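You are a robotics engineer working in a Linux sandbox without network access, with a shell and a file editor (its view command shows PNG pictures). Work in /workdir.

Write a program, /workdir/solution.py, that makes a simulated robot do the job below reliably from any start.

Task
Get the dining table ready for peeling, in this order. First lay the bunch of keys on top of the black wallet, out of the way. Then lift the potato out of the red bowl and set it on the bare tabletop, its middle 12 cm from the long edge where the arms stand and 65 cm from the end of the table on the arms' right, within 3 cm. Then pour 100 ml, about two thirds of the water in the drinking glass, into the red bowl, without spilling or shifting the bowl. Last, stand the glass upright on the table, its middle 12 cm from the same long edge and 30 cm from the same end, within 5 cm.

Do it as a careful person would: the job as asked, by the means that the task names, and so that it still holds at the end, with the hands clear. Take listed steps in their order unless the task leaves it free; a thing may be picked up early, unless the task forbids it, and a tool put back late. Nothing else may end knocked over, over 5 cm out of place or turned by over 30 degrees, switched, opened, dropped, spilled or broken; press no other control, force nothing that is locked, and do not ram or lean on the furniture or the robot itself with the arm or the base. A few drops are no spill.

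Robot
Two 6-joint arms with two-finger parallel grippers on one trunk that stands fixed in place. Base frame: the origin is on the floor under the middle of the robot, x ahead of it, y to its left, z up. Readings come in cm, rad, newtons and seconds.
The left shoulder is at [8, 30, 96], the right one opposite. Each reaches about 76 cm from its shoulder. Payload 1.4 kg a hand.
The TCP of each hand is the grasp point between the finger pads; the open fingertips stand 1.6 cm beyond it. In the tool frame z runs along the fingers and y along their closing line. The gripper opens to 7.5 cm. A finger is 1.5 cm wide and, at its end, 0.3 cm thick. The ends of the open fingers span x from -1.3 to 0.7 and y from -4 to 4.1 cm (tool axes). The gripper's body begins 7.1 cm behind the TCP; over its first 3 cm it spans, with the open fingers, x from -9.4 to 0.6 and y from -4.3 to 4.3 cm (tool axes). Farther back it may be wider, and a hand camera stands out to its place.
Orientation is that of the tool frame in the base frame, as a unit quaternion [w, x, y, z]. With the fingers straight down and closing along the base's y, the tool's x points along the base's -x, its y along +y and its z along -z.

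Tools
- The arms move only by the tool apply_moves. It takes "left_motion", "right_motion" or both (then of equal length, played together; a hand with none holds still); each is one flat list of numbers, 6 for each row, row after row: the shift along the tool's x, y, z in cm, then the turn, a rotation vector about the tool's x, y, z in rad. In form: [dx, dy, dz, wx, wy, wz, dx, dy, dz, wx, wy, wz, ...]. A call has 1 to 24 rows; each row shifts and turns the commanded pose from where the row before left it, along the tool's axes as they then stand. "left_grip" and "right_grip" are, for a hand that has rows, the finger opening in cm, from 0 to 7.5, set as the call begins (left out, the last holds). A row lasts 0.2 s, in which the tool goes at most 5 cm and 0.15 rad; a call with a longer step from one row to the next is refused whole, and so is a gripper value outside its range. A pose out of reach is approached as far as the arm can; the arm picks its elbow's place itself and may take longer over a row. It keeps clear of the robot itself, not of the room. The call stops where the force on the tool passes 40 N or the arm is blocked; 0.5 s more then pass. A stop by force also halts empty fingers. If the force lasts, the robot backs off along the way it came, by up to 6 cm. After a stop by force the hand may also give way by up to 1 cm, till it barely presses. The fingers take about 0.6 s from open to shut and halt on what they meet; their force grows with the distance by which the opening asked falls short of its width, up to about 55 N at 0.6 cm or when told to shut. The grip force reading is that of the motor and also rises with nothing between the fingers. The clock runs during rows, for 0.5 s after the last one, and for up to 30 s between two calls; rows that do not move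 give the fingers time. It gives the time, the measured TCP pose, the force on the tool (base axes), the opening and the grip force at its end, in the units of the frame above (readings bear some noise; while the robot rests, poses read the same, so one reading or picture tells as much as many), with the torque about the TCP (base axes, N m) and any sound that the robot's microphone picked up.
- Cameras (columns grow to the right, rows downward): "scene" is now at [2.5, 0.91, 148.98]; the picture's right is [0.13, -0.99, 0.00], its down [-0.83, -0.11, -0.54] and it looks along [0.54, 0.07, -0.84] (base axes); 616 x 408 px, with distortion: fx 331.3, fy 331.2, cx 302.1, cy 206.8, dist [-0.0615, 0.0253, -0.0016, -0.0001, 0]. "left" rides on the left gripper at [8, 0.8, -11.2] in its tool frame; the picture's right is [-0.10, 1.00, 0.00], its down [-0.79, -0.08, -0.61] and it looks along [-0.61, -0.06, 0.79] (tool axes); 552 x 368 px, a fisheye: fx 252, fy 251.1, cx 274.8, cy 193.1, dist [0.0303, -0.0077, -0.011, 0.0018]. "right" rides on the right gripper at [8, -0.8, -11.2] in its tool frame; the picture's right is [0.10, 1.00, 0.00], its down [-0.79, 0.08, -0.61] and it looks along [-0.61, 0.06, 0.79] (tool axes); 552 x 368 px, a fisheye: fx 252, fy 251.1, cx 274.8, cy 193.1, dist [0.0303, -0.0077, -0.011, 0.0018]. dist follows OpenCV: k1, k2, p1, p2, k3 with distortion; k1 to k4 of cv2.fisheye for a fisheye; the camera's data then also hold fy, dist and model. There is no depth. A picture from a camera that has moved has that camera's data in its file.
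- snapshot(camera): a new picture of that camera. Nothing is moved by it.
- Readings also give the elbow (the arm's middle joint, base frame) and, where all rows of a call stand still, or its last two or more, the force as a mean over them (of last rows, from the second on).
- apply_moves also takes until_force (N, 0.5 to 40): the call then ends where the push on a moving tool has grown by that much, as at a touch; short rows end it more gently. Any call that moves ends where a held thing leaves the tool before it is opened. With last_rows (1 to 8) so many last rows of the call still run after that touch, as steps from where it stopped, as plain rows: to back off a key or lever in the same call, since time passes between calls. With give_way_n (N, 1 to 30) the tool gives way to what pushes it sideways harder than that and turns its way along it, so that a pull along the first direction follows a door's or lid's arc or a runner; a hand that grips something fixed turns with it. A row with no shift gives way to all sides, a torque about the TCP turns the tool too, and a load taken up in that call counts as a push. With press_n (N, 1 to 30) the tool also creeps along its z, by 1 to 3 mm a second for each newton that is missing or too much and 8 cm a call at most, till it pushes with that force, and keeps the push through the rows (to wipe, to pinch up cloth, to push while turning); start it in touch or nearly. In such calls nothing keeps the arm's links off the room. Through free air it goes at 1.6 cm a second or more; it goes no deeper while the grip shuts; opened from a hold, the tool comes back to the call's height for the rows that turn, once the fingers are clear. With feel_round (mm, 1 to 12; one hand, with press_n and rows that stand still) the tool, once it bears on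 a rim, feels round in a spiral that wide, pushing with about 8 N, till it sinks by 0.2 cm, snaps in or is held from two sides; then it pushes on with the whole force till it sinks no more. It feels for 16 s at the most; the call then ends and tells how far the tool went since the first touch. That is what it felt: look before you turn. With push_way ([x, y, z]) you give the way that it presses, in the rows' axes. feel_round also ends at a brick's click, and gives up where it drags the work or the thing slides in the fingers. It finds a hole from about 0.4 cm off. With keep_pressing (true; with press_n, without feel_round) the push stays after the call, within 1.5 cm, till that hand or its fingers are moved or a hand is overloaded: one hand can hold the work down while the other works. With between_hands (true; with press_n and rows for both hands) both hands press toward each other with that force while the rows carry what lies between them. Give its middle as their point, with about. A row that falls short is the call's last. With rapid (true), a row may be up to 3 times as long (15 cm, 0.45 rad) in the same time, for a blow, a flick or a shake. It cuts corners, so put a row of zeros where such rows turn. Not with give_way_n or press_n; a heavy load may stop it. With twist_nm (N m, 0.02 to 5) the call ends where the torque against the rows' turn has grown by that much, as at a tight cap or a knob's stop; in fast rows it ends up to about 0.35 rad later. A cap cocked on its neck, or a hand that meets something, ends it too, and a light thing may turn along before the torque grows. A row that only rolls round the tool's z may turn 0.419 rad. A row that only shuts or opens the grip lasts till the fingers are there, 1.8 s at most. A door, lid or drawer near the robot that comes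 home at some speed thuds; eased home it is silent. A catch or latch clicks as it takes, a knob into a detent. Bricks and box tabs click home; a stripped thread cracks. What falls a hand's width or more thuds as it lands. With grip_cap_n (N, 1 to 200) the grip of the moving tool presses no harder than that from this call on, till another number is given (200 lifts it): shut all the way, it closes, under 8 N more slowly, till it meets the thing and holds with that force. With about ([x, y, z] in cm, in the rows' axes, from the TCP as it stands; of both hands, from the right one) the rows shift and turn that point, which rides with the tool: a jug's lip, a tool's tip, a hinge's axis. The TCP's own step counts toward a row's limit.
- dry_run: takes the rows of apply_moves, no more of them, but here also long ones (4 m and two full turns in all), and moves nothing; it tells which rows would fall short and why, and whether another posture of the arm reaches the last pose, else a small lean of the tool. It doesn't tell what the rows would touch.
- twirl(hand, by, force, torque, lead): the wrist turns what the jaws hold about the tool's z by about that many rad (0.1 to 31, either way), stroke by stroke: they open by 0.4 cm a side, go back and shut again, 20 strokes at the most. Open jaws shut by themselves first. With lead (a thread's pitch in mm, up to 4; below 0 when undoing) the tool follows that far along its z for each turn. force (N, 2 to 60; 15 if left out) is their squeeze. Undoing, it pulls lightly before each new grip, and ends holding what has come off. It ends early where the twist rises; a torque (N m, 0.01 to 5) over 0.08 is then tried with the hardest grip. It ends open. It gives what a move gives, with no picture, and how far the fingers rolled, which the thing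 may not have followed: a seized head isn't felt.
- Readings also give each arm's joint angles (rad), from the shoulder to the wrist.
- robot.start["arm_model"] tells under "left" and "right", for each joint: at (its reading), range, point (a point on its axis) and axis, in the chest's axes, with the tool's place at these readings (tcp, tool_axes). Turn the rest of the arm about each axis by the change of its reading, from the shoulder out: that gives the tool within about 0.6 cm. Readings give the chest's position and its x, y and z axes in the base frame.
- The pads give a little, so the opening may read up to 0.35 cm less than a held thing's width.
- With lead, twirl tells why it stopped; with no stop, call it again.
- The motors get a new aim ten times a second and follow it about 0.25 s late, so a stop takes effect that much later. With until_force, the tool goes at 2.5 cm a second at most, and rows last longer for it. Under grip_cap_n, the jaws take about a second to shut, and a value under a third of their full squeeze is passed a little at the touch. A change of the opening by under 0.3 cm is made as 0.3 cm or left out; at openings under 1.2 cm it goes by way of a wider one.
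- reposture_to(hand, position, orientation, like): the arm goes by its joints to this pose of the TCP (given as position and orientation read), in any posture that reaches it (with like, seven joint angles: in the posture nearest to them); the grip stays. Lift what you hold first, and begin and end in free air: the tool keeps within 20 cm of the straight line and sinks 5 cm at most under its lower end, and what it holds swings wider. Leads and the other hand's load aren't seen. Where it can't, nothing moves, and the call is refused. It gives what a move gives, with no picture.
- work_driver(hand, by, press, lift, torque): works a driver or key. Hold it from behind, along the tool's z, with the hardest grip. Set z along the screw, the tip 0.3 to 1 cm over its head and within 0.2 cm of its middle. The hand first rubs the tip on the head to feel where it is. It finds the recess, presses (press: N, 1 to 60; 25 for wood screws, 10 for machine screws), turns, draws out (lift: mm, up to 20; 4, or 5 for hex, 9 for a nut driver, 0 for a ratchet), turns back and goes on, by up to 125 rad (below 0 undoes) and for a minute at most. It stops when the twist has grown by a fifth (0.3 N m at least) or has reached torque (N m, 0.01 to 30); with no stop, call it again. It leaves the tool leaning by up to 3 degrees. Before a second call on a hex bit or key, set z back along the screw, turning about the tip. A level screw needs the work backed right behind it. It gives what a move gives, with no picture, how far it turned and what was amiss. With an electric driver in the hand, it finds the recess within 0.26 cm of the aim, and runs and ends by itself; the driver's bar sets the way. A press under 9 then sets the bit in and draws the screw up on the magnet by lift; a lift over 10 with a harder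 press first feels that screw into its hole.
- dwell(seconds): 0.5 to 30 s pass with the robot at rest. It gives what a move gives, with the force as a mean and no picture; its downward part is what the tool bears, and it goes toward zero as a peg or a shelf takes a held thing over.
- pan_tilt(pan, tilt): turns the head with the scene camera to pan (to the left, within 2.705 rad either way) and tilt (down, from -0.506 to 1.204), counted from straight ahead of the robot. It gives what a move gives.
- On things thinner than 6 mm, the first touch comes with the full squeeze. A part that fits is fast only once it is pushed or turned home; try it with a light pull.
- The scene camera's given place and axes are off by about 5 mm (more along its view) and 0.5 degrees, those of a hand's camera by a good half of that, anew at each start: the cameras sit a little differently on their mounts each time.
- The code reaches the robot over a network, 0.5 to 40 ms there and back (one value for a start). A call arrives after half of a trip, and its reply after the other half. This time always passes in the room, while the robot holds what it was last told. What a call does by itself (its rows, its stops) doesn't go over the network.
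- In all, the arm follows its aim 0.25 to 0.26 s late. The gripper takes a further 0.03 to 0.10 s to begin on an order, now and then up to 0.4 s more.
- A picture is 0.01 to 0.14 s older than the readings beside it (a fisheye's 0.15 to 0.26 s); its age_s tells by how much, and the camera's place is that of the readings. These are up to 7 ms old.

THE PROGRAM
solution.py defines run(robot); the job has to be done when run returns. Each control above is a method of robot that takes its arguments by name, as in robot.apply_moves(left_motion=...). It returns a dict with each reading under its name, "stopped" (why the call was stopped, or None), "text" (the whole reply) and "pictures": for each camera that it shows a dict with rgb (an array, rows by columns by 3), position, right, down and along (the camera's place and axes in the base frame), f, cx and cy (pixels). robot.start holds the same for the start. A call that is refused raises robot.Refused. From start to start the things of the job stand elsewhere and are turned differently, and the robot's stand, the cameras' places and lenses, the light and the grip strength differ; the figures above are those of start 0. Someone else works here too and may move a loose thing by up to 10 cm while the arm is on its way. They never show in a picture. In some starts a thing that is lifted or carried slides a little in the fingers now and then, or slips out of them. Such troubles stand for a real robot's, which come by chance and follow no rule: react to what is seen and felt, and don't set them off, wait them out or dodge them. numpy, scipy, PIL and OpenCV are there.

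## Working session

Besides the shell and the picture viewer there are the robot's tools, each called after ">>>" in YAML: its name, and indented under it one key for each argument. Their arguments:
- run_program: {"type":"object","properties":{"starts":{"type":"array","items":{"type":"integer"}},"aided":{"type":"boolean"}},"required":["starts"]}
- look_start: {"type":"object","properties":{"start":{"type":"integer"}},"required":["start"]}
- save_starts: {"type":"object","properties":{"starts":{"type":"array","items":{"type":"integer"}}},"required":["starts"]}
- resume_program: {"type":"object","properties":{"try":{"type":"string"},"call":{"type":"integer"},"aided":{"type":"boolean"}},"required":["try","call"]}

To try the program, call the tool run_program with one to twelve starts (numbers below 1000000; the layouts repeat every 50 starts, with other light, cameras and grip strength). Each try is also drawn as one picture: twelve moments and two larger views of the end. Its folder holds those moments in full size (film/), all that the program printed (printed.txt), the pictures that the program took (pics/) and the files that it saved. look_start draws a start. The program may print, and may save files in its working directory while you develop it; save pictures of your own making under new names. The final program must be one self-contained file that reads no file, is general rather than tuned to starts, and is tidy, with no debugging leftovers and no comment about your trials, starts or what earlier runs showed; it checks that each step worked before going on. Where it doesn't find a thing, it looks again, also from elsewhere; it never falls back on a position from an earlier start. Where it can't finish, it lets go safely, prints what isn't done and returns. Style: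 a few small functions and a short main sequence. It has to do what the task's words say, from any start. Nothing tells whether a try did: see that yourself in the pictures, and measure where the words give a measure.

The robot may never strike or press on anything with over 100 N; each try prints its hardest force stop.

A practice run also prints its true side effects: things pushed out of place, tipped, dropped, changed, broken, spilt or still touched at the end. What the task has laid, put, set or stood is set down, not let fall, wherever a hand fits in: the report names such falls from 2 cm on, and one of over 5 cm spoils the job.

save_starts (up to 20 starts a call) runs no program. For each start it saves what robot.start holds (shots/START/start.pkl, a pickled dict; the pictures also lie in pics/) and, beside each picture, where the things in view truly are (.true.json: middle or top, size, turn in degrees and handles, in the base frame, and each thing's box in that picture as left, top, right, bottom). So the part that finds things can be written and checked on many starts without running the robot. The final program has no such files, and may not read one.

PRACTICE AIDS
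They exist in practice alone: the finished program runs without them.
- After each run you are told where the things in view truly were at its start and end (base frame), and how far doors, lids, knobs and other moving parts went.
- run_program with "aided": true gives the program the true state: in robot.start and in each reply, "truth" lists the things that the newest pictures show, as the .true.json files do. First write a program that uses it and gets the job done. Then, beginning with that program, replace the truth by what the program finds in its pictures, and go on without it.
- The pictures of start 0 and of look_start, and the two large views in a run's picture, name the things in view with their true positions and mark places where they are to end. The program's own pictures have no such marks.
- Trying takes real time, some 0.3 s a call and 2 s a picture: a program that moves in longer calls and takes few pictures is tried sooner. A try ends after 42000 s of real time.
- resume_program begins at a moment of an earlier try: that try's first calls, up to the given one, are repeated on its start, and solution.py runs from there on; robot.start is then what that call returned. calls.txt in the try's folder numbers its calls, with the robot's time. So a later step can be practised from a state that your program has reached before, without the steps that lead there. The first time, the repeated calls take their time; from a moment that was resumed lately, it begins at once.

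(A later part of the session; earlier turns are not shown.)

>>> run_program:
  starts: [216,217,207,214,107,254,255,256,257,258,259,260]
  aided: true

```text
start 216: the program ran to its end; ended at 230 s after 138 calls; force stops 0; side effects: none; picture: runs/047_start216/film.png
truly, at the start (base frame, cm): bunch of keys middle [56.1, 2.2, 79.3], turned -46.0 degrees; wallet middle [56.5, 33.3, 79.9], turned 48.0 degrees; potato middle [61.0, -18.0, 81.7], turned 180.0 degrees; dining table top [87.0, 5.0, 79.0], turned -180.0 degrees; glass middle [50.1, -44.4, 84.5], turned 10.0 degrees; bowl middle [61.0, -18.0, 82.0], turned -180.0 degrees; charging plug middle [79.8, 25.4, 79.4], turned -108.0 degrees
truly, at the end (base frame, cm): bunch of keys middle [57.6, 33.1, 81.1], turned 24.0 degrees; wallet middle [56.5, 33.3, 79.9], turned 48.0 degrees; potato middle [59.5, 0.7, 81.2], turned -149.0 degrees; dining table top [87.0, 5.0, 79.0], turned -180.0 degrees; glass middle [60.2, -34.5, 84.5], turned 18.0 degrees; bowl middle [61.0, -18.0, 82.0], turned 180.0 degrees
16 table [1.06 0.68 0.43] 0.34
19   head potato q 0.86 [ 1.85  0.15  0.01 -2.37] at [ 62.85 -17.85]
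29   hand keys q 0.45 [ 0.07 -0.12  0.48 -2.29] at [56.17  2.08]
35 took keys left tcp-truth [-0.83  1.45  1.47] then [ 0.3  -0.12  0.07] w 4.28 pitch 41 delta 23
41   hand wallet q 0.74 [ 0.27 -0.03 -0.07  0.06] at [56.77 33.27]
48 set down at [55.21 33.12 82.63]
53   head potato q 0.86 [ 1.85  0.21  0.01 -0.82] at [ 62.85 -17.79]
63   hand bowl q 0.85 [-0.11  0.2   0.09 -0.47] at [ 60.89 -17.8 ]
68 took potato right tcp-truth [0.33 0.37 0.59] then [-0.25 -0.17 -0.37] w 5.57 pitch 43 delta 181
78 set down at [59.24  0.76 81.43]
88   hand glass q 0.63 [ 0.12 -0.13 -0.07 -6.07] at [ 50.22 -44.53]
88   level 7.31 q 0.75 ml 150.4
91   hand glass q 0.62 [ -0.29  -0.15   0.1  -10.33] at [ 49.81 -44.55]
96 took glass right tcp-truth [-0.24 -0.39 -0.09] then [ 0.    0.12 -0.1 ] w 5.82 pitch 26 delta 28
101   held slide [-0.04 -0.12  0.12] q 0.51 tilt 0.4 1 err [-0.08  0.04  0.15]
104   head bowl q 0.90 [ 1.1   0.23  0.04 -5.03] at [ 62.1  -17.77]
110   held slide [-0.09 -0.08  0.15] q 0.46 tilt 1.3 2 err [-0.09  0.27  0.08]
110   head bowl q 0.90 [1.01 0.23 0.06 0.68] at [ 62.01 -17.77]
110 path [0.21 1.1 ] elbow 1.35 foot [4.78 0.   2.33]
121   held slide [ 0.31 -0.03  0.42] q 0.46 tilt 0.7 3 err [-0.05 -0.03  0.01]
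130 set down at [ 58.84 -34.31  83.89]
133   hand glass q 0.67 [ -0.15   0.06  -0.08 -28.36] at [ 60.05 -34.44]
133   level 3.28 q 0.50 ml 52.3
138   head bowl q 0.86 [ 0.62  0.39  0.08 -8.91] at [ 61.62 -17.61]
138   head potato q 0.79 [ 0.99  0.75  0.01 -0.57] at [60.49  1.45]
The table is ready.
calls 138 cpu 34

start 217: the program ran to its end; ended at 236 s after 143 calls; force stops 0; side effects: none; picture: runs/047_start217/film.png
truly, at the start (base frame, cm): bunch of keys middle [65.7, 2.8, 79.3], turned -98.0 degrees; wallet middle [61.7, 24.2, 79.9], turned 25.0 degrees; potato middle [61.0, -18.0, 81.7], turned 180.0 degrees; dining table top [87.0, 5.0, 79.0], turned -180.0 degrees; glass middle [63.6, -41.3, 84.5], turned 59.0 degrees; bowl middle [61.0, -18.0, 82.0], turned -180.0 degrees; charging plug middle [79.8, 25.4, 79.4], turned -108.0 degrees
truly, at the end (base frame, cm): bunch of keys middle [62.4, 24.3, 81.1], turned -71.0 degrees; wallet middle [61.7, 24.2, 79.9], turned 25.0 degrees; potato middle [59.3, 0.4, 81.2], turned -149.0 degrees; dining table top [87.0, 5.0, 79.0], turned -180.0 degrees; glass middle [59.6, -35.1, 84.5], turned 64.0 degrees; bowl middle [61.0, -18.0, 82.0], turned 180.0 degrees
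16 table [0.63 0.36 0.07] 0.36
19   head potato q 0.89 [ 1.47  0.14  0.01 -0.97] at [ 62.47 -17.86]
29   hand keys q 0.78 [ 0.42 -0.08  0.48  0.87] at [66.12  2.72]
37 took keys left tcp-truth [0.04 1.35 1.37] then [ 0.04 -0.04 -0.04] w 4.36 pitch 41 delta 290
42   hand wallet q 0.69 [ 0.53  0.26 -0.01  0.21] at [62.23 24.46]
49 set down at [61.39 25.61 82.43]
55   head potato q 0.89 [ 1.48  0.14  0.01 -0.83] at [ 62.48 -17.86]
65   hand bowl q 0.84 [ -0.21   0.35   0.03 -10.75] at [ 60.79 -17.65]
71 took potato right tcp-truth [0.18 0.39 0.66] then [-0.12 -0.03 -0.4 ] w 5.58 pitch 43 delta 181
81 set down at [58.87  0.49 81.47]
91   hand glass q 0.68 [  0.03  -0.09   0.   -53.52] at [ 63.63 -41.39]
91   level 7.31 q 0.79 ml 150.4
94   hand glass q 0.65 [ -0.1    0.12  -0.   -49.73] at [ 63.5  -41.18]
99 took glass right tcp-truth [ 0.07  0.21 -0.12] then [ 0.14 -0.06  0.14] w 5.83 pitch 26 delta 70
105   held slide [-0.17 -0.05  0.14] q 0.46 tilt 0.1 1 err [-0.17  0.22  0.25]
108   head bowl q 0.92 [0.65 0.05 0.04 3.97] at [ 61.65 -17.95]
114   held slide [-0.15 -0.04  0.14] q 0.39 tilt 0.2 1 err [-0.22  0.37  0.04]
114   head bowl q 0.92 [0.65 0.05 0.04 2.49] at [ 61.65 -17.95]
114 path [0.21 1.1 ] elbow 1.42 foot [ 5.07 -0.    2.18]
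124   held slide [ 0.32 -0.08 -0.01] q 0.46 tilt 0.0 0 err [ 0.29  0.09 -0.18]
133 set down at [ 58.93 -34.7   84.51]
138   hand glass q 0.66 [ -0.11   0.22  -0.13 -61.18] at [ 59.49 -34.88]
138   level 3.35 q 0.58 ml 53.8
143   head bowl q 0.88 [0.45 0.28 0.11 3.68] at [ 61.45 -17.72]
The table is ready.
calls 143 cpu 35

start 207: the program ran to its end; ended at 222 s after 136 calls; force stops 0; side effects: none; picture: runs/047_start207/film.png
truly, at the start (base frame, cm): bunch of keys middle [51.8, 5.6, 79.3], turned -17.0 degrees; wallet middle [53.4, 24.4, 79.9], turned 139.0 degrees; potato middle [61.0, -18.0, 81.7], turned 180.0 degrees; dining table top [87.0, 5.0, 79.0], turned -180.0 degrees; glass middle [60.4, -51.1, 84.5], turned 86.0 degrees; bowl middle [61.0, -18.0, 82.0], turned -180.0 degrees; charging plug middle [79.8, 25.4, 79.4], turned -108.0 degrees
truly, at the end (base frame, cm): bunch of keys middle [54.5, 24.1, 81.1], turned 17.0 degrees; wallet middle [53.5, 24.4, 79.9], turned 139.0 degrees; potato middle [58.8, -0.3, 81.2], turned -149.0 degrees; dining table top [87.0, 5.0, 79.0], turned -180.0 degrees; glass middle [59.5, -35.2, 84.5], turned 107.0 degrees; bowl middle [61.0, -18.0, 82.0], turned -180.0 degrees
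16 table [ 0.48  0.04 -0.13] 0.38
19   head potato q 0.88 [ 1.31  0.05  0.02 -0.28] at [ 62.31 -17.95]
29   hand keys q 0.62 [ 0.37 -0.27  0.52  0.46] at [52.17  5.33]
35 took keys left tcp-truth [-1.19  0.51  1.3 ] then [ 0.35 -0.22  0.06] w 4.29 pitch 42 delta 19
40   hand wallet q 0.72 [ 0.4   0.15 -0.11  0.76] at [53.8  24.55]
47 set down at [52.47 24.43 82.46]
53   head potato q 0.88 [ 1.29  0.04  0.01 -1.79] at [ 62.29 -17.96]
63   hand bowl q 0.85 [-0.01  0.17  0.07  2.17] at [ 60.99 -17.83]
67 took potato right tcp-truth [0.18 0.13 0.64] then [ 0.06 -0.15 -0.11] w 5.59 pitch 44 delta 182
77 set down at [58.7   0.15 81.73]
87   hand glass q 0.65 [  0.23  -0.28  -0.08 -85.78] at [ 60.63 -51.38]
87   level 7.31 q 0.80 ml 150.2
90   hand glass q 0.68 [  0.06  -0.1   -0.09 -88.42] at [ 60.46 -51.2 ]
95 took glass right tcp-truth [ 0.17 -0.1   0.05] then [-0.02 -0.03 -0.06] w 5.85 pitch 26 delta 107
100   held slide [-0.32  0.07  0.1 ] q 0.46 tilt 1.5 2 err [-0.1   0.08  0.14]
103   head bowl q 0.92 [ 0.69 -0.11  0.03 -2.07] at [ 61.69 -18.11]
109   held slide [ 0.2   0.04 -0.1 ] q 0.37 tilt 1.7 1 err [ 0.37  0.33 -0.3 ]
109   head bowl q 0.92 [ 0.63 -0.11  0.04 -4.02] at [ 61.63 -18.11]
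109 path [0.21 1.1 ] elbow 1.29 foot [4.96 0.   2.36]
118   held slide [ 0.11 -0.03  0.42] q 0.43 tilt 0.6 3 err [-0.11  0.1  -0.2 ]
128 set down at [ 58.57 -34.96  84.5 ]
131   hand glass q 0.67 [-0.1   0.02 -0.13 71.76] at [ 59.4  -35.18]
131   level 3.49 q 0.74 ml 57.1
136   head bowl q 0.88 [ 0.37 -0.03  0.08  1.83] at [ 61.37 -18.03]
The table is ready.
calls 136 cpu 35

start 214: the program ran to its end; ended at 278 s after 159 calls; force stops 0; side effects: none; picture: runs/047_start214/film.png
truly, at the start (base frame, cm): bunch of keys middle [57.6, 0.2, 79.3], turned 108.0 degrees; wallet middle [61.3, 20.2, 79.9], turned 105.0 degrees; potato middle [61.0, -18.0, 81.7], turned 180.0 degrees; dining table top [87.0, 5.0, 79.0], turned -180.0 degrees; glass middle [64.2, -31.4, 84.5], turned -73.0 degrees; bowl middle [61.0, -18.0, 82.0], turned -180.0 degrees; charging plug middle [79.8, 25.4, 79.4], turned -108.0 degrees
truly, at the end (base frame, cm): bunch of keys middle [62.3, 20.3, 81.1], turned 101.0 degrees; wallet middle [61.3, 20.3, 79.9], turned 105.0 degrees; potato middle [58.5, 0.4, 81.2], turned -146.0 degrees; dining table top [87.0, 5.0, 79.0], turned -180.0 degrees; glass middle [58.7, -34.3, 84.5], turned -89.0 degrees; bowl middle [61.0, -18.0, 82.0], turned 180.0 degrees
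16 table [-0.05  0.6  -0.11] 0.41
29   hand keys q 0.83 [-0.06 -0.26  0.53  3.22] at [57.54 -0.06]
35 took keys left tcp-truth [ 0.01 -1.27  1.38] then [0.39 0.02 0.02] w 4.41 pitch 41 delta 110
   [call 37 stopped: stopped in row 3 (left hand): the held thing left the tool; the commanded pose is now the measured one ]
Trouble: the hand does not hold the keys
51   hand keys q 0.82 [ 0.   -0.12  0.53  3.34] at [58.6   0.18]
57 took keys left tcp-truth [-0.18 -1.06  1.31] then [ 0.27 -0.11  0.03] w 4.39 pitch 42 delta 108
62   hand wallet q 0.57 [ 0.58  0.18 -0.06  3.59] at [61.88 20.38]
69 set down at [61.88 19.32 82.44]
85   hand bowl q 0.86 [ 0.2   0.15 -0.16 -7.89] at [ 61.2  -17.85]
89 took potato right tcp-truth [0.5  0.13 0.52] then [0. 0. 0.] w 5.56 pitch 44 delta 183
100 set down at [58.21  0.76 81.72]
106   head bowl q 0.90 [-0.29  0.35  0.08 -4.4 ] at [ 60.71 -17.65]
110   hand glass q 0.59 [-0.26  0.2  -0.03 69.34] at [ 63.94 -31.2 ]
110   level 7.23 q 0.75 ml 148.2
113   hand glass q 0.58 [-0.24 -0.08 -0.22 80.13] at [ 63.96 -31.48]
118 took glass right tcp-truth [-0.13 -0.08 -0.19] then [-0.01  0.21 -0.02] w 6.3 pitch 27 delta 271
123   held slide [ 0.07 -0.05 -0.01] q 0.31 tilt 1.3 1 err [-0.17  0.12  0.11]
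126   head bowl q 0.90 [-0.31  0.35  0.07  3.15] at [ 60.69 -17.65]
132   held slide [ 0.58 -0.   -0.2 ] q 0.34 tilt 0.8 1 err [ 0.2   0.27 -0.11]
132   head bowl q 0.91 [-0.31  0.34  0.07 -4.12] at [ 60.69 -17.66]
132 path [0.22 1.1 ] elbow 1.54 foot [ 4.7  -0.    2.87]
142   held slide [ 0.08  0.1  -0.04] q 0.39 tilt 0.5 3 err [ 0.32 -0.04 -0.24]
151 set down at [ 57.52 -34.39  84.49]
154   hand glass q 0.65 [  0.01  -0.01  -0.22 -84.35] at [ 58.71 -34.31]
154   level 3.62 q 0.74 ml 59.9
159   head bowl q 0.87 [-0.49  0.65  0.08  5.09] at [ 60.51 -17.35]
The table is ready.
calls 159 cpu 44

start 107: the program ran to its end; ended at 227 s after 139 calls; force stops 0; side effects: none; picture: runs/047_start107/film.png
truly, at the start (base frame, cm): bunch of keys middle [51.8, 5.6, 79.3], turned -17.0 degrees; wallet middle [53.4, 24.4, 79.9], turned 139.0 degrees; potato middle [61.0, -18.0, 81.7], turned 180.0 degrees; dining table top [87.0, 5.0, 79.0], turned -180.0 degrees; glass middle [60.4, -51.1, 84.5], turned 86.0 degrees; bowl middle [61.0, -18.0, 82.0], turned -180.0 degrees; charging plug middle [79.8, 25.4, 79.4], turned -108.0 degrees
truly, at the end (base frame, cm): bunch of keys middle [54.2, 24.1, 81.1], turned 18.0 degrees; wallet middle [53.4, 24.4, 79.9], turned 139.0 degrees; potato middle [58.4, -0.2, 81.2], turned -149.0 degrees; dining table top [87.0, 5.0, 79.0], turned -180.0 degrees; glass middle [58.9, -35.1, 84.5], turned 107.0 degrees; bowl middle [61.0, -18.0, 82.0], turned 180.0 degrees
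16 table [0.26 0.23 0.27] 0.36
29   hand keys q 0.58 [ 0.68 -0.1   0.52  0.87] at [52.48  5.5 ]
35 took keys left tcp-truth [-0.91  0.69  1.36] then [ 0.32 -0.23 -0.  ] w 4.31 pitch 41 delta 19
40   hand wallet q 0.65 [0.23 0.22 0.14 2.05] at [53.63 24.62]
47 set down at [52.26 24.48 82.46]
63   hand bowl q 0.80 [ 0.06  0.39  0.18 -1.28] at [ 61.06 -17.61]
69 took potato right tcp-truth [0.43 0.66 0.7 ] then [-0.17 -0.03 -0.53] w 5.58 pitch 43 delta 180
79 set down at [58.45  0.32 81.37]
89   hand glass q 0.57 [  0.24  -0.31  -0.1  -87.54] at [ 60.64 -51.41]
89   level 7.36 q 0.70 ml 151.6
92   hand glass q 0.60 [  0.09  -0.24  -0.01 -88.05] at [ 60.49 -51.34]
97 took glass right tcp-truth [ 0.16 -0.3   0.16] then [ 0.02 -0.02 -0.18] w 5.84 pitch 26 delta 107
102   held slide [-0.17  0.08  0.18] q 0.46 tilt 0.9 2 err [0.22 0.11 0.14]
105   head bowl q 0.89 [ 0.15  0.06  0.03 -0.77] at [ 61.15 -17.94]
111   held slide [-0.23  0.1   0.17] q 0.35 tilt 1.4 1 err [ 0.06  0.36 -0.06]
111   head bowl q 0.89 [0.14 0.06 0.03 5.79] at [ 61.14 -17.94]
111 path [0.22 1.1 ] elbow 1.33 foot [4.98 0.   2.3 ]
122   held slide [-0.03  0.1   0.27] q 0.42 tilt 0.7 3 err [ 0.16  0.13 -0.06]
131 set down at [ 58.39 -34.77  84.49]
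134   hand glass q 0.57 [-0.06  0.23 -0.04 71.15] at [ 58.84 -34.87]
134   level 3.51 q 0.67 ml 57.5
139   head bowl q 0.84 [-0.09  0.28  0.09  2.65] at [ 60.91 -17.72]
The table is ready.
calls 139 cpu 38

start 254: the program ran to its end; ended at 226 s after 140 calls; force stops 0; side effects: none; picture: runs/047_start254/film.png
truly, at the start (base frame, cm): bunch of keys middle [49.0, 6.7, 79.3], turned 179.0 degrees; wallet middle [56.0, 26.7, 79.9], turned 17.0 degrees; potato middle [61.0, -18.0, 81.7], turned 180.0 degrees; dining table top [87.0, 5.0, 79.0], turned -180.0 degrees; glass middle [53.8, -43.0, 84.5], turned -154.0 degrees; bowl middle [61.0, -18.0, 82.0], turned -180.0 degrees; charging plug middle [79.8, 25.4, 79.4], turned -108.0 degrees
truly, at the end (base frame, cm): bunch of keys middle [56.7, 27.0, 81.1], turned -161.0 degrees; wallet middle [56.0, 26.7, 79.9], turned 17.0 degrees; potato middle [58.6, 0.4, 81.2], turned -149.0 degrees; dining table top [87.0, 5.0, 79.0], turned -180.0 degrees; glass middle [59.1, -34.9, 84.5], turned -144.0 degrees; bowl middle [61.0, -18.0, 82.0], turned 180.0 degrees
16 table [ 0.43  0.41 -0.04] 0.38
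19   head potato q 0.89 [ 1.28  0.19  0.   -0.65] at [ 62.28 -17.81]
29   hand keys q 0.80 [ 0.07 -0.13  0.49  1.37] at [49.07  6.57]
35 took keys left tcp-truth [ 0.9  -0.15  1.2 ] then [ 0.19 -0.01  0.02] w 4.28 pitch 41 delta 200
40   hand wallet q 0.66 [ 0.33  0.03 -0.07  0.96] at [56.33 26.73]
47 set down at [57.31 27.   82.32]
53   head potato q 0.89 [ 1.29  0.2   0.   -1.72] at [ 62.29 -17.8 ]
63   hand bowl q 0.83 [0.22 0.13 0.03 1.7 ] at [ 61.22 -17.87]
68 took potato right tcp-truth [0.58 0.23 0.61] then [-0.23 -0.06 -0.36] w 5.58 pitch 43 delta 182
78 set down at [58.55  0.47 81.45]
88   hand glass q 0.61 [  0.07  -0.03  -0.03 -20.1 ] at [ 53.87 -43.03]
88   level 7.31 q 0.72 ml 150.3
91   hand glass q 0.57 [ -0.09  -0.19  -0.07 -26.39] at [ 53.71 -43.19]
96 took glass right tcp-truth [-0.05 -0.12 -0.19] then [ 0.1  -0.03  0.02] w 6.29 pitch 27 delta 221
101   held slide [-0.19 -0.1   0.03] q 0.44 tilt 0.5 0 err [-0.22 -0.13  0.15]
104   head bowl q 0.91 [0.4  0.34 0.06 3.59] at [ 61.4  -17.66]
110   held slide [-0.16 -0.06  0.03] q 0.39 tilt 1.0 1 err [-0.1   0.27  0.07]
110   head bowl q 0.91 [ 0.31  0.29  0.05 -6.86] at [ 61.31 -17.71]
110 path [0.22 1.1 ] elbow 1.44 foot [ 4.81 -0.    2.31]
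121   held slide [-0.17 -0.08  0.09] q 0.41 tilt 0.4 1 err [-0.12  0.03  0.14]
130 set down at [ 58.55 -34.62  84.34]
135   hand glass q 0.61 [  0.05   0.08  -0.22 -27.38] at [ 59.15 -34.82]
135   level 3.41 q 0.58 ml 55.2
140   head bowl q 0.88 [0.17 0.46 0.08 4.4 ] at [ 61.17 -17.54]
The table is ready.
calls 140 cpu 36

start 255: the program ran to its end; ended at 228 s after 138 calls; force stops 0; side effects: none; picture: runs/047_start255/film.png
truly, at the start (base frame, cm): bunch of keys middle [66.0, 9.8, 79.3], turned -77.0 degrees; wallet middle [53.2, 14.8, 79.9], turned -107.0 degrees; potato middle [61.0, -18.0, 81.7], turned 180.0 degrees; dining table top [87.0, 5.0, 79.0], turned -180.0 degrees; glass middle [57.0, -40.4, 84.5], turned 1.0 degrees; bowl middle [61.0, -18.0, 82.0], turned -180.0 degrees; charging plug middle [79.8, 25.4, 79.4], turned -108.0 degrees
truly, at the end (base frame, cm): bunch of keys middle [54.4, 13.6, 81.1], turned -130.0 degrees; wallet middle [53.2, 14.8, 79.9], turned -107.0 degrees; potato middle [58.8, 0.7, 81.2], turned -148.0 degrees; dining table top [87.0, 5.0, 79.0], turned -180.0 degrees; glass middle [59.5, -34.3, 84.5], turned 14.0 degrees; bowl middle [61.0, -18.0, 82.0], turned -180.0 degrees
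16 table [ 0.75  0.67 -0.21] 0.34
19   head potato q 0.88 [ 1.51  0.44  0.01 -1.82] at [ 62.51 -17.56]
29   hand keys q 0.87 [ 0.22 -0.12  0.5   1.51] at [66.22  9.68]
35 took keys left tcp-truth [-0.15  0.39  1.39] then [0.22 0.06 0.07] w 4.45 pitch 41 delta 258
40   hand wallet q 0.59 [ 0.64 -0.59 -0.02 -0.51] at [53.84 14.21]
47 set down at [54.11 14.72 82.57]
53   head potato q 0.89 [ 1.52  0.46  0.01 -1.79] at [ 62.52 -17.54]
63   hand bowl q 0.86 [ 0.16 -0.19 -0.11 11.67] at [ 61.16 -18.19]
67 took potato right tcp-truth [ 0.29 -0.11  0.58] then [ 0.05 -0.01 -0.19] w 5.57 pitch 44 delta 182
77 set down at [58.9   0.75 81.59]
87   hand glass q 0.67 [ 0.03 -0.12 -0.28  4.48] at [ 57.03 -40.52]
87   level 7.35 q 0.74 ml 151.4
90   hand glass q 0.64 [-0.02 -0.13 -0.28  9.28] at [ 56.98 -40.53]
95 took glass right tcp-truth [ 0.12 -0.06 -0.11] then [-0.01 -0.06  0.  ] w 6.11 pitch 27 delta 12
100   held slide [-0.33  0.05 -0.01] q 0.41 tilt 1.2 1 err [-0.29  0.06  0.09]
103   head bowl q 0.92 [0.81 0.38 0.04 6.98] at [ 61.81 -17.62]
109   held slide [-0.3   0.06 -0.05] q 0.35 tilt 0.4 0 err [-0.22  0.13  0.04]
109   head bowl q 0.92 [0.81 0.38 0.05 2.75] at [ 61.81 -17.62]
109 path [0.22 1.1 ] elbow 1.49 foot [ 4.87 -0.    2.3 ]
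119   held slide [ 0.28  0.16 -0.3 ] q 0.43 tilt 0.4 2 err [ 0.33 -0.11 -0.11]
128 set down at [ 58.87 -34.33  84.39]
133   hand glass q 0.65 [ -0.    -0.19  -0.33 -10.19] at [ 59.5  -34.49]
133   level 3.56 q 0.61 ml 58.7
138   head bowl q 0.89 [ 0.7   0.5   0.08 -1.86] at [ 61.7 -17.5]
The table is ready.
calls 138 cpu 35

start 256: the program ran to its end; ended at 224 s after 137 calls; force stops 0; side effects: none; picture: runs/047_start256/film.png
truly, at the start (base frame, cm): bunch of keys middle [66.3, 0.8, 79.3], turned 48.0 degrees; wallet middle [55.9, 29.2, 79.9], turned -180.0 degrees; potato middle [61.0, -23.0, 81.7], turned 180.0 degrees; dining table top [87.0, 0.0, 79.0], turned -180.0 degrees; glass middle [55.9, -53.3, 84.5], turned -144.0 degrees; bowl middle [61.0, -23.0, 82.0], turned -180.0 degrees; charging plug middle [79.8, 20.4, 79.4], turned -108.0 degrees
truly, at the end (base frame, cm): bunch of keys middle [56.3, 29.8, 81.1], turned 62.0 degrees; wallet middle [55.9, 29.5, 79.9], turned -180.0 degrees; potato middle [58.8, -4.4, 81.2], turned -152.0 degrees; dining table top [87.0, 0.0, 79.0], turned -180.0 degrees; glass middle [58.7, -39.6, 84.5], turned -127.0 degrees; bowl middle [61.0, -23.0, 82.0], turned 180.0 degrees
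16 table [0.44 0.48 0.15] 0.35
19   head potato q 0.87 [ 1.24  0.46  0.01 -2.11] at [ 62.24 -22.54]
29   hand keys q 0.78 [ 0.27 -0.78  0.55  3.17] at [66.57  0.02]
35 took keys left tcp-truth [-1.16 -1.38  1.44] then [ 0.38 -0.13  0.09] w 4.26 pitch 42 delta 66
40   hand wallet q 0.71 [ 0.3   0.18 -0.17  0.06] at [56.2  29.38]
47 set down at [55.41 28.37 82.62]
52   head potato q 0.88 [ 1.35  0.45  0.01 -1.94] at [ 62.35 -22.55]
62   hand bowl q 0.84 [ 0.15 -0.15 -0.11 -5.7 ] at [ 61.15 -23.15]
66 took potato right tcp-truth [ 0.4  -0.03  0.6 ] then [-0.01  0.04 -0.16] w 5.59 pitch 44 delta 182
76 set down at [58.65 -4.41 81.64]
86   hand glass q 0.62 [  0.5   -0.19  -0.18 -29.56] at [ 56.4  -53.49]
86   level 7.33 q 0.75 ml 150.9
89   hand glass q 0.61 [  0.38  -0.32  -0.16 -35.82] at [ 56.28 -53.62]
94 took glass right tcp-truth [ 0.43 -0.14 -0.22] then [ 0.08 -0.1  -0.02] w 5.92 pitch 27 delta 241
100   held slide [-0.15  0.12 -0.01] q 0.51 tilt 0.4 1 err [ 0.48 -0.14  0.14]
103   head bowl q 0.92 [ 0.41  0.3   0.03 -3.89] at [ 61.41 -22.7 ]
109   held slide [-0.22  0.17 -0.07] q 0.41 tilt 1.2 1 err [ 0.32  0.27 -0.16]
109   head bowl q 0.92 [ 0.4   0.3   0.04 -0.29] at [ 61.4 -22.7]
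109 path [0.13 1.1 ] elbow 1.59 foot [ 4.73 -0.    2.3 ]
119   held slide [-0.16  0.12 -0.1 ] q 0.47 tilt 0.6 1 err [ 0.26 -0.11 -0.25]
127 set down at [ 58.53 -39.46  84.26]
132   hand glass q 0.63 [  0.21   0.03  -0.42 -50.65] at [ 58.91 -39.57]
132   level 3.56 q 0.59 ml 58.7
137   head bowl q 0.88 [0.15 0.63 0.11 5.93] at [ 61.15 -22.37]
The table is ready.
calls 137 cpu 36

start 257: the program ran to its end; ended at 222 s after 135 calls; force stops 0; side effects: none; picture: runs/047_start257/film.png
truly, at the start (base frame, cm): bunch of keys middle [51.8, 5.6, 79.3], turned -17.0 degrees; wallet middle [53.4, 24.4, 79.9], turned 139.0 degrees; potato middle [61.0, -18.0, 81.7], turned 180.0 degrees; dining table top [87.0, 5.0, 79.0], turned -180.0 degrees; glass middle [60.4, -51.1, 84.5], turned 86.0 degrees; bowl middle [61.0, -18.0, 82.0], turned -180.0 degrees; charging plug middle [79.8, 25.4, 79.4], turned -108.0 degrees
truly, at the end (base frame, cm): bunch of keys middle [54.0, 23.9, 81.1], turned 15.0 degrees; wallet middle [53.5, 24.5, 79.9], turned 139.0 degrees; potato middle [59.0, 0.3, 81.2], turned -151.0 degrees; dining table top [87.0, 5.0, 79.0], turned -180.0 degrees; glass middle [59.4, -34.6, 84.5], turned 105.0 degrees; bowl middle [61.0, -18.0, 82.0], turned 180.0 degrees
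16 table [ 0.57  0.4  -0.8 ] 0.33
19   head potato q 0.83 [ 1.34  0.32  0.   -1.05] at [ 62.34 -17.68]
29   hand keys q 0.59 [0.28 0.09 0.51 0.76] at [52.08  5.69]
35 took keys left tcp-truth [-1.38  0.85  1.28] then [ 0.1  -0.19 -0.08] w 4.28 pitch 42 delta 19
40   hand wallet q 0.72 [0.04 0.16 0.05 1.22] at [53.44 24.56]
47 set down at [51.79 24.29 82.3 ]
52   head potato q 0.84 [1.35 0.28 0.01 0.86] at [ 62.35 -17.72]
52   head wallet q 0.73 [0.35 0.32 0.01 0.14] at [53.85 24.82]
62   hand bowl q 0.85 [-0.1   0.3   0.14  0.05] at [ 60.9 -17.7]
66 took potato right tcp-truth [0.17 0.3  0.61] then [ 0.07 -0.05 -0.3 ] w 5.56 pitch 44 delta 179
76 set down at [58.87  0.56 81.5 ]
82   head wallet q 0.73 [ 0.34  0.36  0.01 -0.01] at [53.84 24.86]
86   hand glass q 0.68 [  0.11  -0.13  -0.06 -83.26] at [ 60.51 -51.23]
86   level 7.32 q 0.82 ml 150.6
89   hand glass q 0.69 [ -0.04  -0.11  -0.09 -87.49] at [ 60.36 -51.21]
94 took glass right tcp-truth [ 0.18 -0.1   0.03] then [ 0.03 -0.01  0.04] w 5.88 pitch 26 delta 107
99   held slide [-0.02  0.02  0.04] q 0.50 tilt 1.3 2 err [ 0.1  -0.02 -0.01]
102   head bowl q 0.88 [0.53 0.27 0.04 0.1 ] at [ 61.53 -17.73]
108   held slide [-0.01  0.1  -0.05] q 0.41 tilt 1.4 0 err [ 0.16  0.3  -0.08]
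108   head bowl q 0.89 [0.55 0.22 0.01 9.16] at [ 61.55 -17.78]
108 path [0.22 1.1 ] elbow 1.28 foot [ 5.09 -0.    2.28]
118   held slide [-0.01  0.13 -0.02] q 0.45 tilt 0.7 2 err [ 0.03  0.09 -0.06]
127 set down at [ 58.8  -34.61  84.57]
130   hand glass q 0.66 [-0.24  0.11  0.02 80.11] at [ 59.16 -34.49]
130   level 3.39 q 0.76 ml 54.8
135   head bowl q 0.85 [0.34 0.4  0.1  6.28] at [ 61.34 -17.6 ]
The table is ready.
calls 135 cpu 37

start 258: the program ran to its end; ended at 229 s after 139 calls; force stops 0; side effects: none; picture: runs/047_start258/film.png
truly, at the start (base frame, cm): bunch of keys middle [55.9, -3.7, 79.3], turned 180.0 degrees; wallet middle [57.2, 33.2, 79.9], turned 122.0 degrees; potato middle [66.0, -23.0, 81.7], turned 180.0 degrees; dining table top [92.0, 0.0, 79.0], turned -180.0 degrees; bowl middle [66.0, -23.0, 82.0], turned -180.0 degrees
truly, at the end (base frame, cm): bunch of keys middle [57.8, 33.7, 81.1], turned -155.0 degrees; wallet middle [57.2, 33.2, 79.9], turned 122.0 degrees; potato middle [63.2, -5.4, 81.2], turned -157.0 degrees; dining table top [92.0, 0.0, 79.0], turned -180.0 degrees; glass middle [63.7, -40.6, 84.5], turned 180.0 degrees; bowl middle [66.0, -23.0, 82.0], turned 180.0 degrees
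16 table [ 0.19 -0.34  0.3 ] 0.37
19   head potato q 0.87 [ 1.22 -0.63  0.    0.09] at [ 67.22 -23.63]
29   hand keys q 0.82 [-0.03  0.02  0.48  0.9 ] at [55.87 -3.68]
35 took keys left tcp-truth [0.81 0.27 1.25] then [ 0.26 -0.1   0.17] w 4.28 pitch 41 delta 197
40   hand wallet q 0.63 [-0.04  0.21 -0.1   1.84] at [57.16 33.41]
47 set down at [58.14 33.94 82.52]
52   head potato q 0.87 [ 1.29 -0.63 -0.    0.22] at [ 67.29 -23.63]
62   hand bowl q 0.82 [ 0.07  0.03 -0.05  6.25] at [ 66.07 -22.97]
66 took potato right tcp-truth [ 0.43 -0.07  0.42] then [-0.01  0.04 -0.  ] w 5.59 pitch 44 delta 180
76 set down at [63.52 -5.2  81.62]
86   hand glass q 0.60 [-0.07 -0.23 -0.11  1.77] at [ 58.53 -40.63]
86   level 7.34 q 0.77 ml 151.1
89   hand glass q 0.60 [ 0.03  0.12 -0.15 -8.08] at [ 58.63 -40.28]
94 took glass right tcp-truth [ 0.21 -0.12 -0.13] then [-0.02  0.   -0.1 ] w 6.26 pitch 27 delta 188
99   held slide [-0.18 -0.03 -0.15] q 0.41 tilt 1.1 1 err [-0.18  0.    0.07]
102   head bowl q 0.89 [ 0.24 -0.4   0.06 11.94] at [ 66.24 -23.4 ]
108   held slide [-0.17 -0.02 -0.17] q 0.39 tilt 0.5 2 err [-0.14  0.29 -0.06]
108   head bowl q 0.89 [ 0.21 -0.49  0.05 -6.07] at [ 66.21 -23.49]
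108 path [0.11 1.1 ] elbow 1.21 foot [4.8  0.   2.19]
120   held slide [-0.18 -0.05 -0.15] q 0.42 tilt 0.7 2 err [-0.21  0.04 -0.04]
129 set down at [ 63.39 -40.37  84.27]
134   hand glass q 0.64 [-0.02 -0.15 -0.27 14.74] at [ 63.68 -40.75]
134   level 3.64 q 0.75 ml 60.5
139   head bowl q 0.88 [ 0.09 -0.39  0.06  6.44] at [ 66.09 -23.39]
The table is ready.
calls 139 cpu 33

start 259: the program ran to its end; ended at 233 s after 142 calls; force stops 0; side effects: none; picture: runs/047_start259/film.png
truly, at the start (base frame, cm): bunch of keys middle [62.6, 18.4, 79.3], turned 169.0 degrees; wallet middle [56.4, 31.8, 79.9], turned 29.0 degrees; potato middle [61.0, -13.0, 81.7], turned 180.0 degrees; dining table top [87.0, 10.0, 79.0], turned -180.0 degrees; glass middle [72.3, -38.8, 84.5], turned -28.0 degrees; bowl middle [61.0, -13.0, 82.0], turned -180.0 degrees; charging plug middle [79.8, 30.4, 79.4], turned -108.0 degrees
truly, at the end (base frame, cm): bunch of keys middle [56.1, 32.4, 81.1], turned 164.0 degrees; wallet middle [56.4, 31.8, 79.9], turned 29.0 degrees; potato middle [59.1, 5.8, 81.2], turned -145.0 degrees; dining table top [87.0, 10.0, 79.0], turned -180.0 degrees; glass middle [60.5, -29.4, 84.5], turned -21.0 degrees; bowl middle [61.0, -13.0, 82.0], turned 180.0 degrees
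16 table [ 0.78  0.78 -0.74] 0.39
19   head bowl q 0.92 [ 1.21  0.26 -0.01  7.14] at [ 62.21 -12.74]
19   head potato q 0.90 [1.68 0.46 0.   0.41] at [ 62.68 -12.54]
29   hand keys q 0.86 [0.02 0.12 0.5  0.95] at [62.62 18.52]
35 took keys left tcp-truth [0.9  0.19 1.31] then [ 0.35 -0.16  0.09] w 2.44 pitch 41 delta 188
40   hand wallet q 0.63 [ 0.03 -0.32 -0.04  0.96] at [56.43 31.48]
47 set down at [57.61 31.85 82.51]
52   head bowl q 0.92 [ 1.21  0.25 -0.01 -0.42] at [ 62.21 -12.75]
52   head potato q 0.90 [ 1.67  0.47  0.01 -0.54] at [ 62.67 -12.53]
62   hand bowl q 0.84 [-0.11  0.24  0.09 -4.33] at [ 60.89 -12.76]
67 took potato right tcp-truth [0.27 0.56 0.6 ] then [-0.36 -0.18 -0.41] w 5.59 pitch 43 delta 180
77 set down at [58.8   5.79 81.39]
88   hand glass q 0.71 [ 0.16  0.32 -0.14 27.96] at [ 72.46 -38.48]
88   level 7.31 q 0.81 ml 150.2
91   hand glass q 0.70 [-0.04 -0.05 -0.05 21.66] at [ 72.26 -38.85]
96 took glass right tcp-truth [-0.05 -0.19 -0.2 ] then [ 0.07  0.11 -0.14] w 5.81 pitch 27 delta 340
103   held slide [ 0.14  0.04 -0.11] q 0.53 tilt 0.1 0 err [0.24 0.03 0.3 ]
106   head bowl q 0.92 [ 0.82  0.33  0.01 -3.51] at [ 61.82 -12.67]
112   held slide [ 0.13 -0.04 -0.12] q 0.42 tilt 0.8 1 err [ 0.09  0.4  -0.06]
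112   head bowl q 0.92 [ 0.8   0.32  0.01 12.6 ] at [ 61.8  -12.68]
112 path [0.3 1.1] elbow 1.42 foot [4.63 0.   2.28]
123   held slide [-0.    0.08 -0.29] q 0.47 tilt 0.4 4 err [-0.1   0.14 -0.13]
132 set down at [ 58.84 -29.22  84.16]
137   hand glass q 0.65 [-0.24 -0.06 -0.24 27.01] at [ 60.26 -29.46]
137   level 3.42 q 0.69 ml 55.4
142   head bowl q 0.88 [0.49 0.48 0.1  6.3 ] at [ 61.49 -12.52]
The table is ready.
calls 142 cpu 36

start 260: the program ran to its end; ended at 229 s after 139 calls; force stops 0; side effects: none; picture: runs/047_start260/film.png
truly, at the start (base frame, cm): bunch of keys middle [48.9, 10.3, 79.3], turned 13.0 degrees; wallet middle [64.0, 34.7, 79.9], turned 125.0 degrees; potato middle [61.0, -13.0, 81.7], turned 180.0 degrees; dining table top [87.0, 10.0, 79.0], turned -180.0 degrees; glass middle [66.2, -30.0, 84.5], turned -116.0 degrees; bowl middle [61.0, -13.0, 82.0], turned -180.0 degrees; charging plug middle [79.8, 30.4, 79.4], turned -108.0 degrees
truly, at the end (base frame, cm): bunch of keys middle [64.9, 34.4, 81.1], turned 27.0 degrees; wallet middle [64.0, 34.7, 79.9], turned 125.0 degrees; potato middle [58.0, 5.5, 81.2], turned -141.0 degrees; dining table top [87.0, 10.0, 79.0], turned -180.0 degrees; glass middle [58.8, -29.3, 84.5], turned -114.0 degrees; bowl middle [61.0, -13.0, 82.0], turned 180.0 degrees
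16 table [-0.23  0.72  0.41] 0.41
29   hand keys q 0.80 [ 0.25 -0.02  0.52  1.41] at [49.15 10.28]
35 took keys left tcp-truth [-1.62 -0.2   1.22] then [ 0.36 -0.15 -0.  ] w 4.29 pitch 41 delta 17
40   hand wallet q 0.73 [ 0.29  0.27 -0.09  0.21] at [64.29 34.97]
47 set down at [62.84 34.42 82.31]
63   hand bowl q 0.85 [ 0.14 -0.06 -0.17 -2.44] at [ 61.14 -13.06]
67 took potato right tcp-truth [0.37 0.16 0.41] then [ 0.01 -0.05  0.01] w 5.56 pitch 44 delta 184
77 set down at [57.95  5.84 81.61]
88   hand glass q 0.62 [ -0.15  -0.06   0.17 -60.46] at [ 66.05 -30.06]
88   level 7.24 q 0.76 ml 148.5
91   hand glass q 0.60 [ -0.19  -0.14  -0.02 -62.51] at [ 66.01 -30.14]
96 took glass right tcp-truth [-0.05  0.02 -0.13] then [0.   0.09 0.  ] w 5.86 pitch 26 delta 244
102   held slide [ 0.13  0.07 -0.08] q 0.43 tilt 0.5 1 err [0.11 0.23 0.09]
105   head bowl q 0.90 [-0.31  0.34  0.07  8.24] at [ 60.69 -12.66]
111   held slide [ 0.17  0.07 -0.  ] q 0.39 tilt 0.6 1 err [ 0.14  0.19 -0.06]
111   head bowl q 0.90 [-0.31  0.34  0.07 -2.08] at [ 60.69 -12.66]
111 path [0.31 1.1 ] elbow 1.44 foot [ 4.87 -0.    2.26]
121   held slide [ 0.22  0.05 -0.07] q 0.42 tilt 0.4 1 err [ 0.23  0.07 -0.08]
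129 set down at [ 57.9  -29.25  84.37]
134   hand glass q 0.57 [ -0.26   0.09   0.02 -62.34] at [ 58.54 -29.21]
134   level 3.30 q 0.53 ml 52.8
139   head bowl q 0.85 [-0.75  0.51  0.07 -1.5 ] at [ 60.25 -12.49]
The table is ready.
calls 139 cpu 36
```

```bash
cd /workdir; ls dev; wc -l dev/p*.py; ls runs | tail -20
```

```text
a1.py
a10.py
a11.py
a12.py
a13.py
a14.py
a15.py
a16.py
a17.py
a2.py
a3.py
a4.py
a5.py
a6.py
a7.py
a8.py
a9.py
b1.py
b2.py
b3.py
b4.py
b5.py
b6.py
b6c.py
b7.py
b8.py
b9.py
cam0.py
dbg.py
e1.py
e2.py
e3.py
e4.py
e5.py
e6.py
el.py
g1.py
g2.py
g3.py
g4.py
g5.py
j.py
k1.py
k10.py
k11.py
k12.py
k13.py
k2.py
k3.py
k4.py
k5.py
k6.py
k7.py
k8.py
k9.py
kin.py
ld.py
lg.py
lib0.py
man.pkl
man.py
man2.py
mk.sh
montage.py
mv.py
o0
o1
obs.pkl
off.py
off2.py
old_p1.py
p1_see.bak
p1_see.py
p2_things.bak
p2_things.py
p3_arm.bak
p3_arm.py
p4_job.bak
p4_job.py
pv.py
reg.pkl
replay.py
rows.py
sol.py
stop.py
sw.py
t1.py
t2.py
t3.py
t4.py
t5.py
t6.py
t7.py
t8.py
vw.py
w1.py
w2.py
w3.py
x1.py
x2.py
x3.py
x4.py
x5.py
x6.py
  211 dev/p1_see.py
  221 dev/p2_things.py
  244 dev/p3_arm.py
  568 dev/p4_job.py
   10 dev/pv.py
 1254 total
046_start216
046_start217
046_start218
046_start219
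046_start250
046_start251
046_start252
046_start253
047_start107
047_start207
047_start214
047_start216
047_start217
047_start254
047_start255
047_start256
047_start257
047_start258
047_start259
047_start260
```

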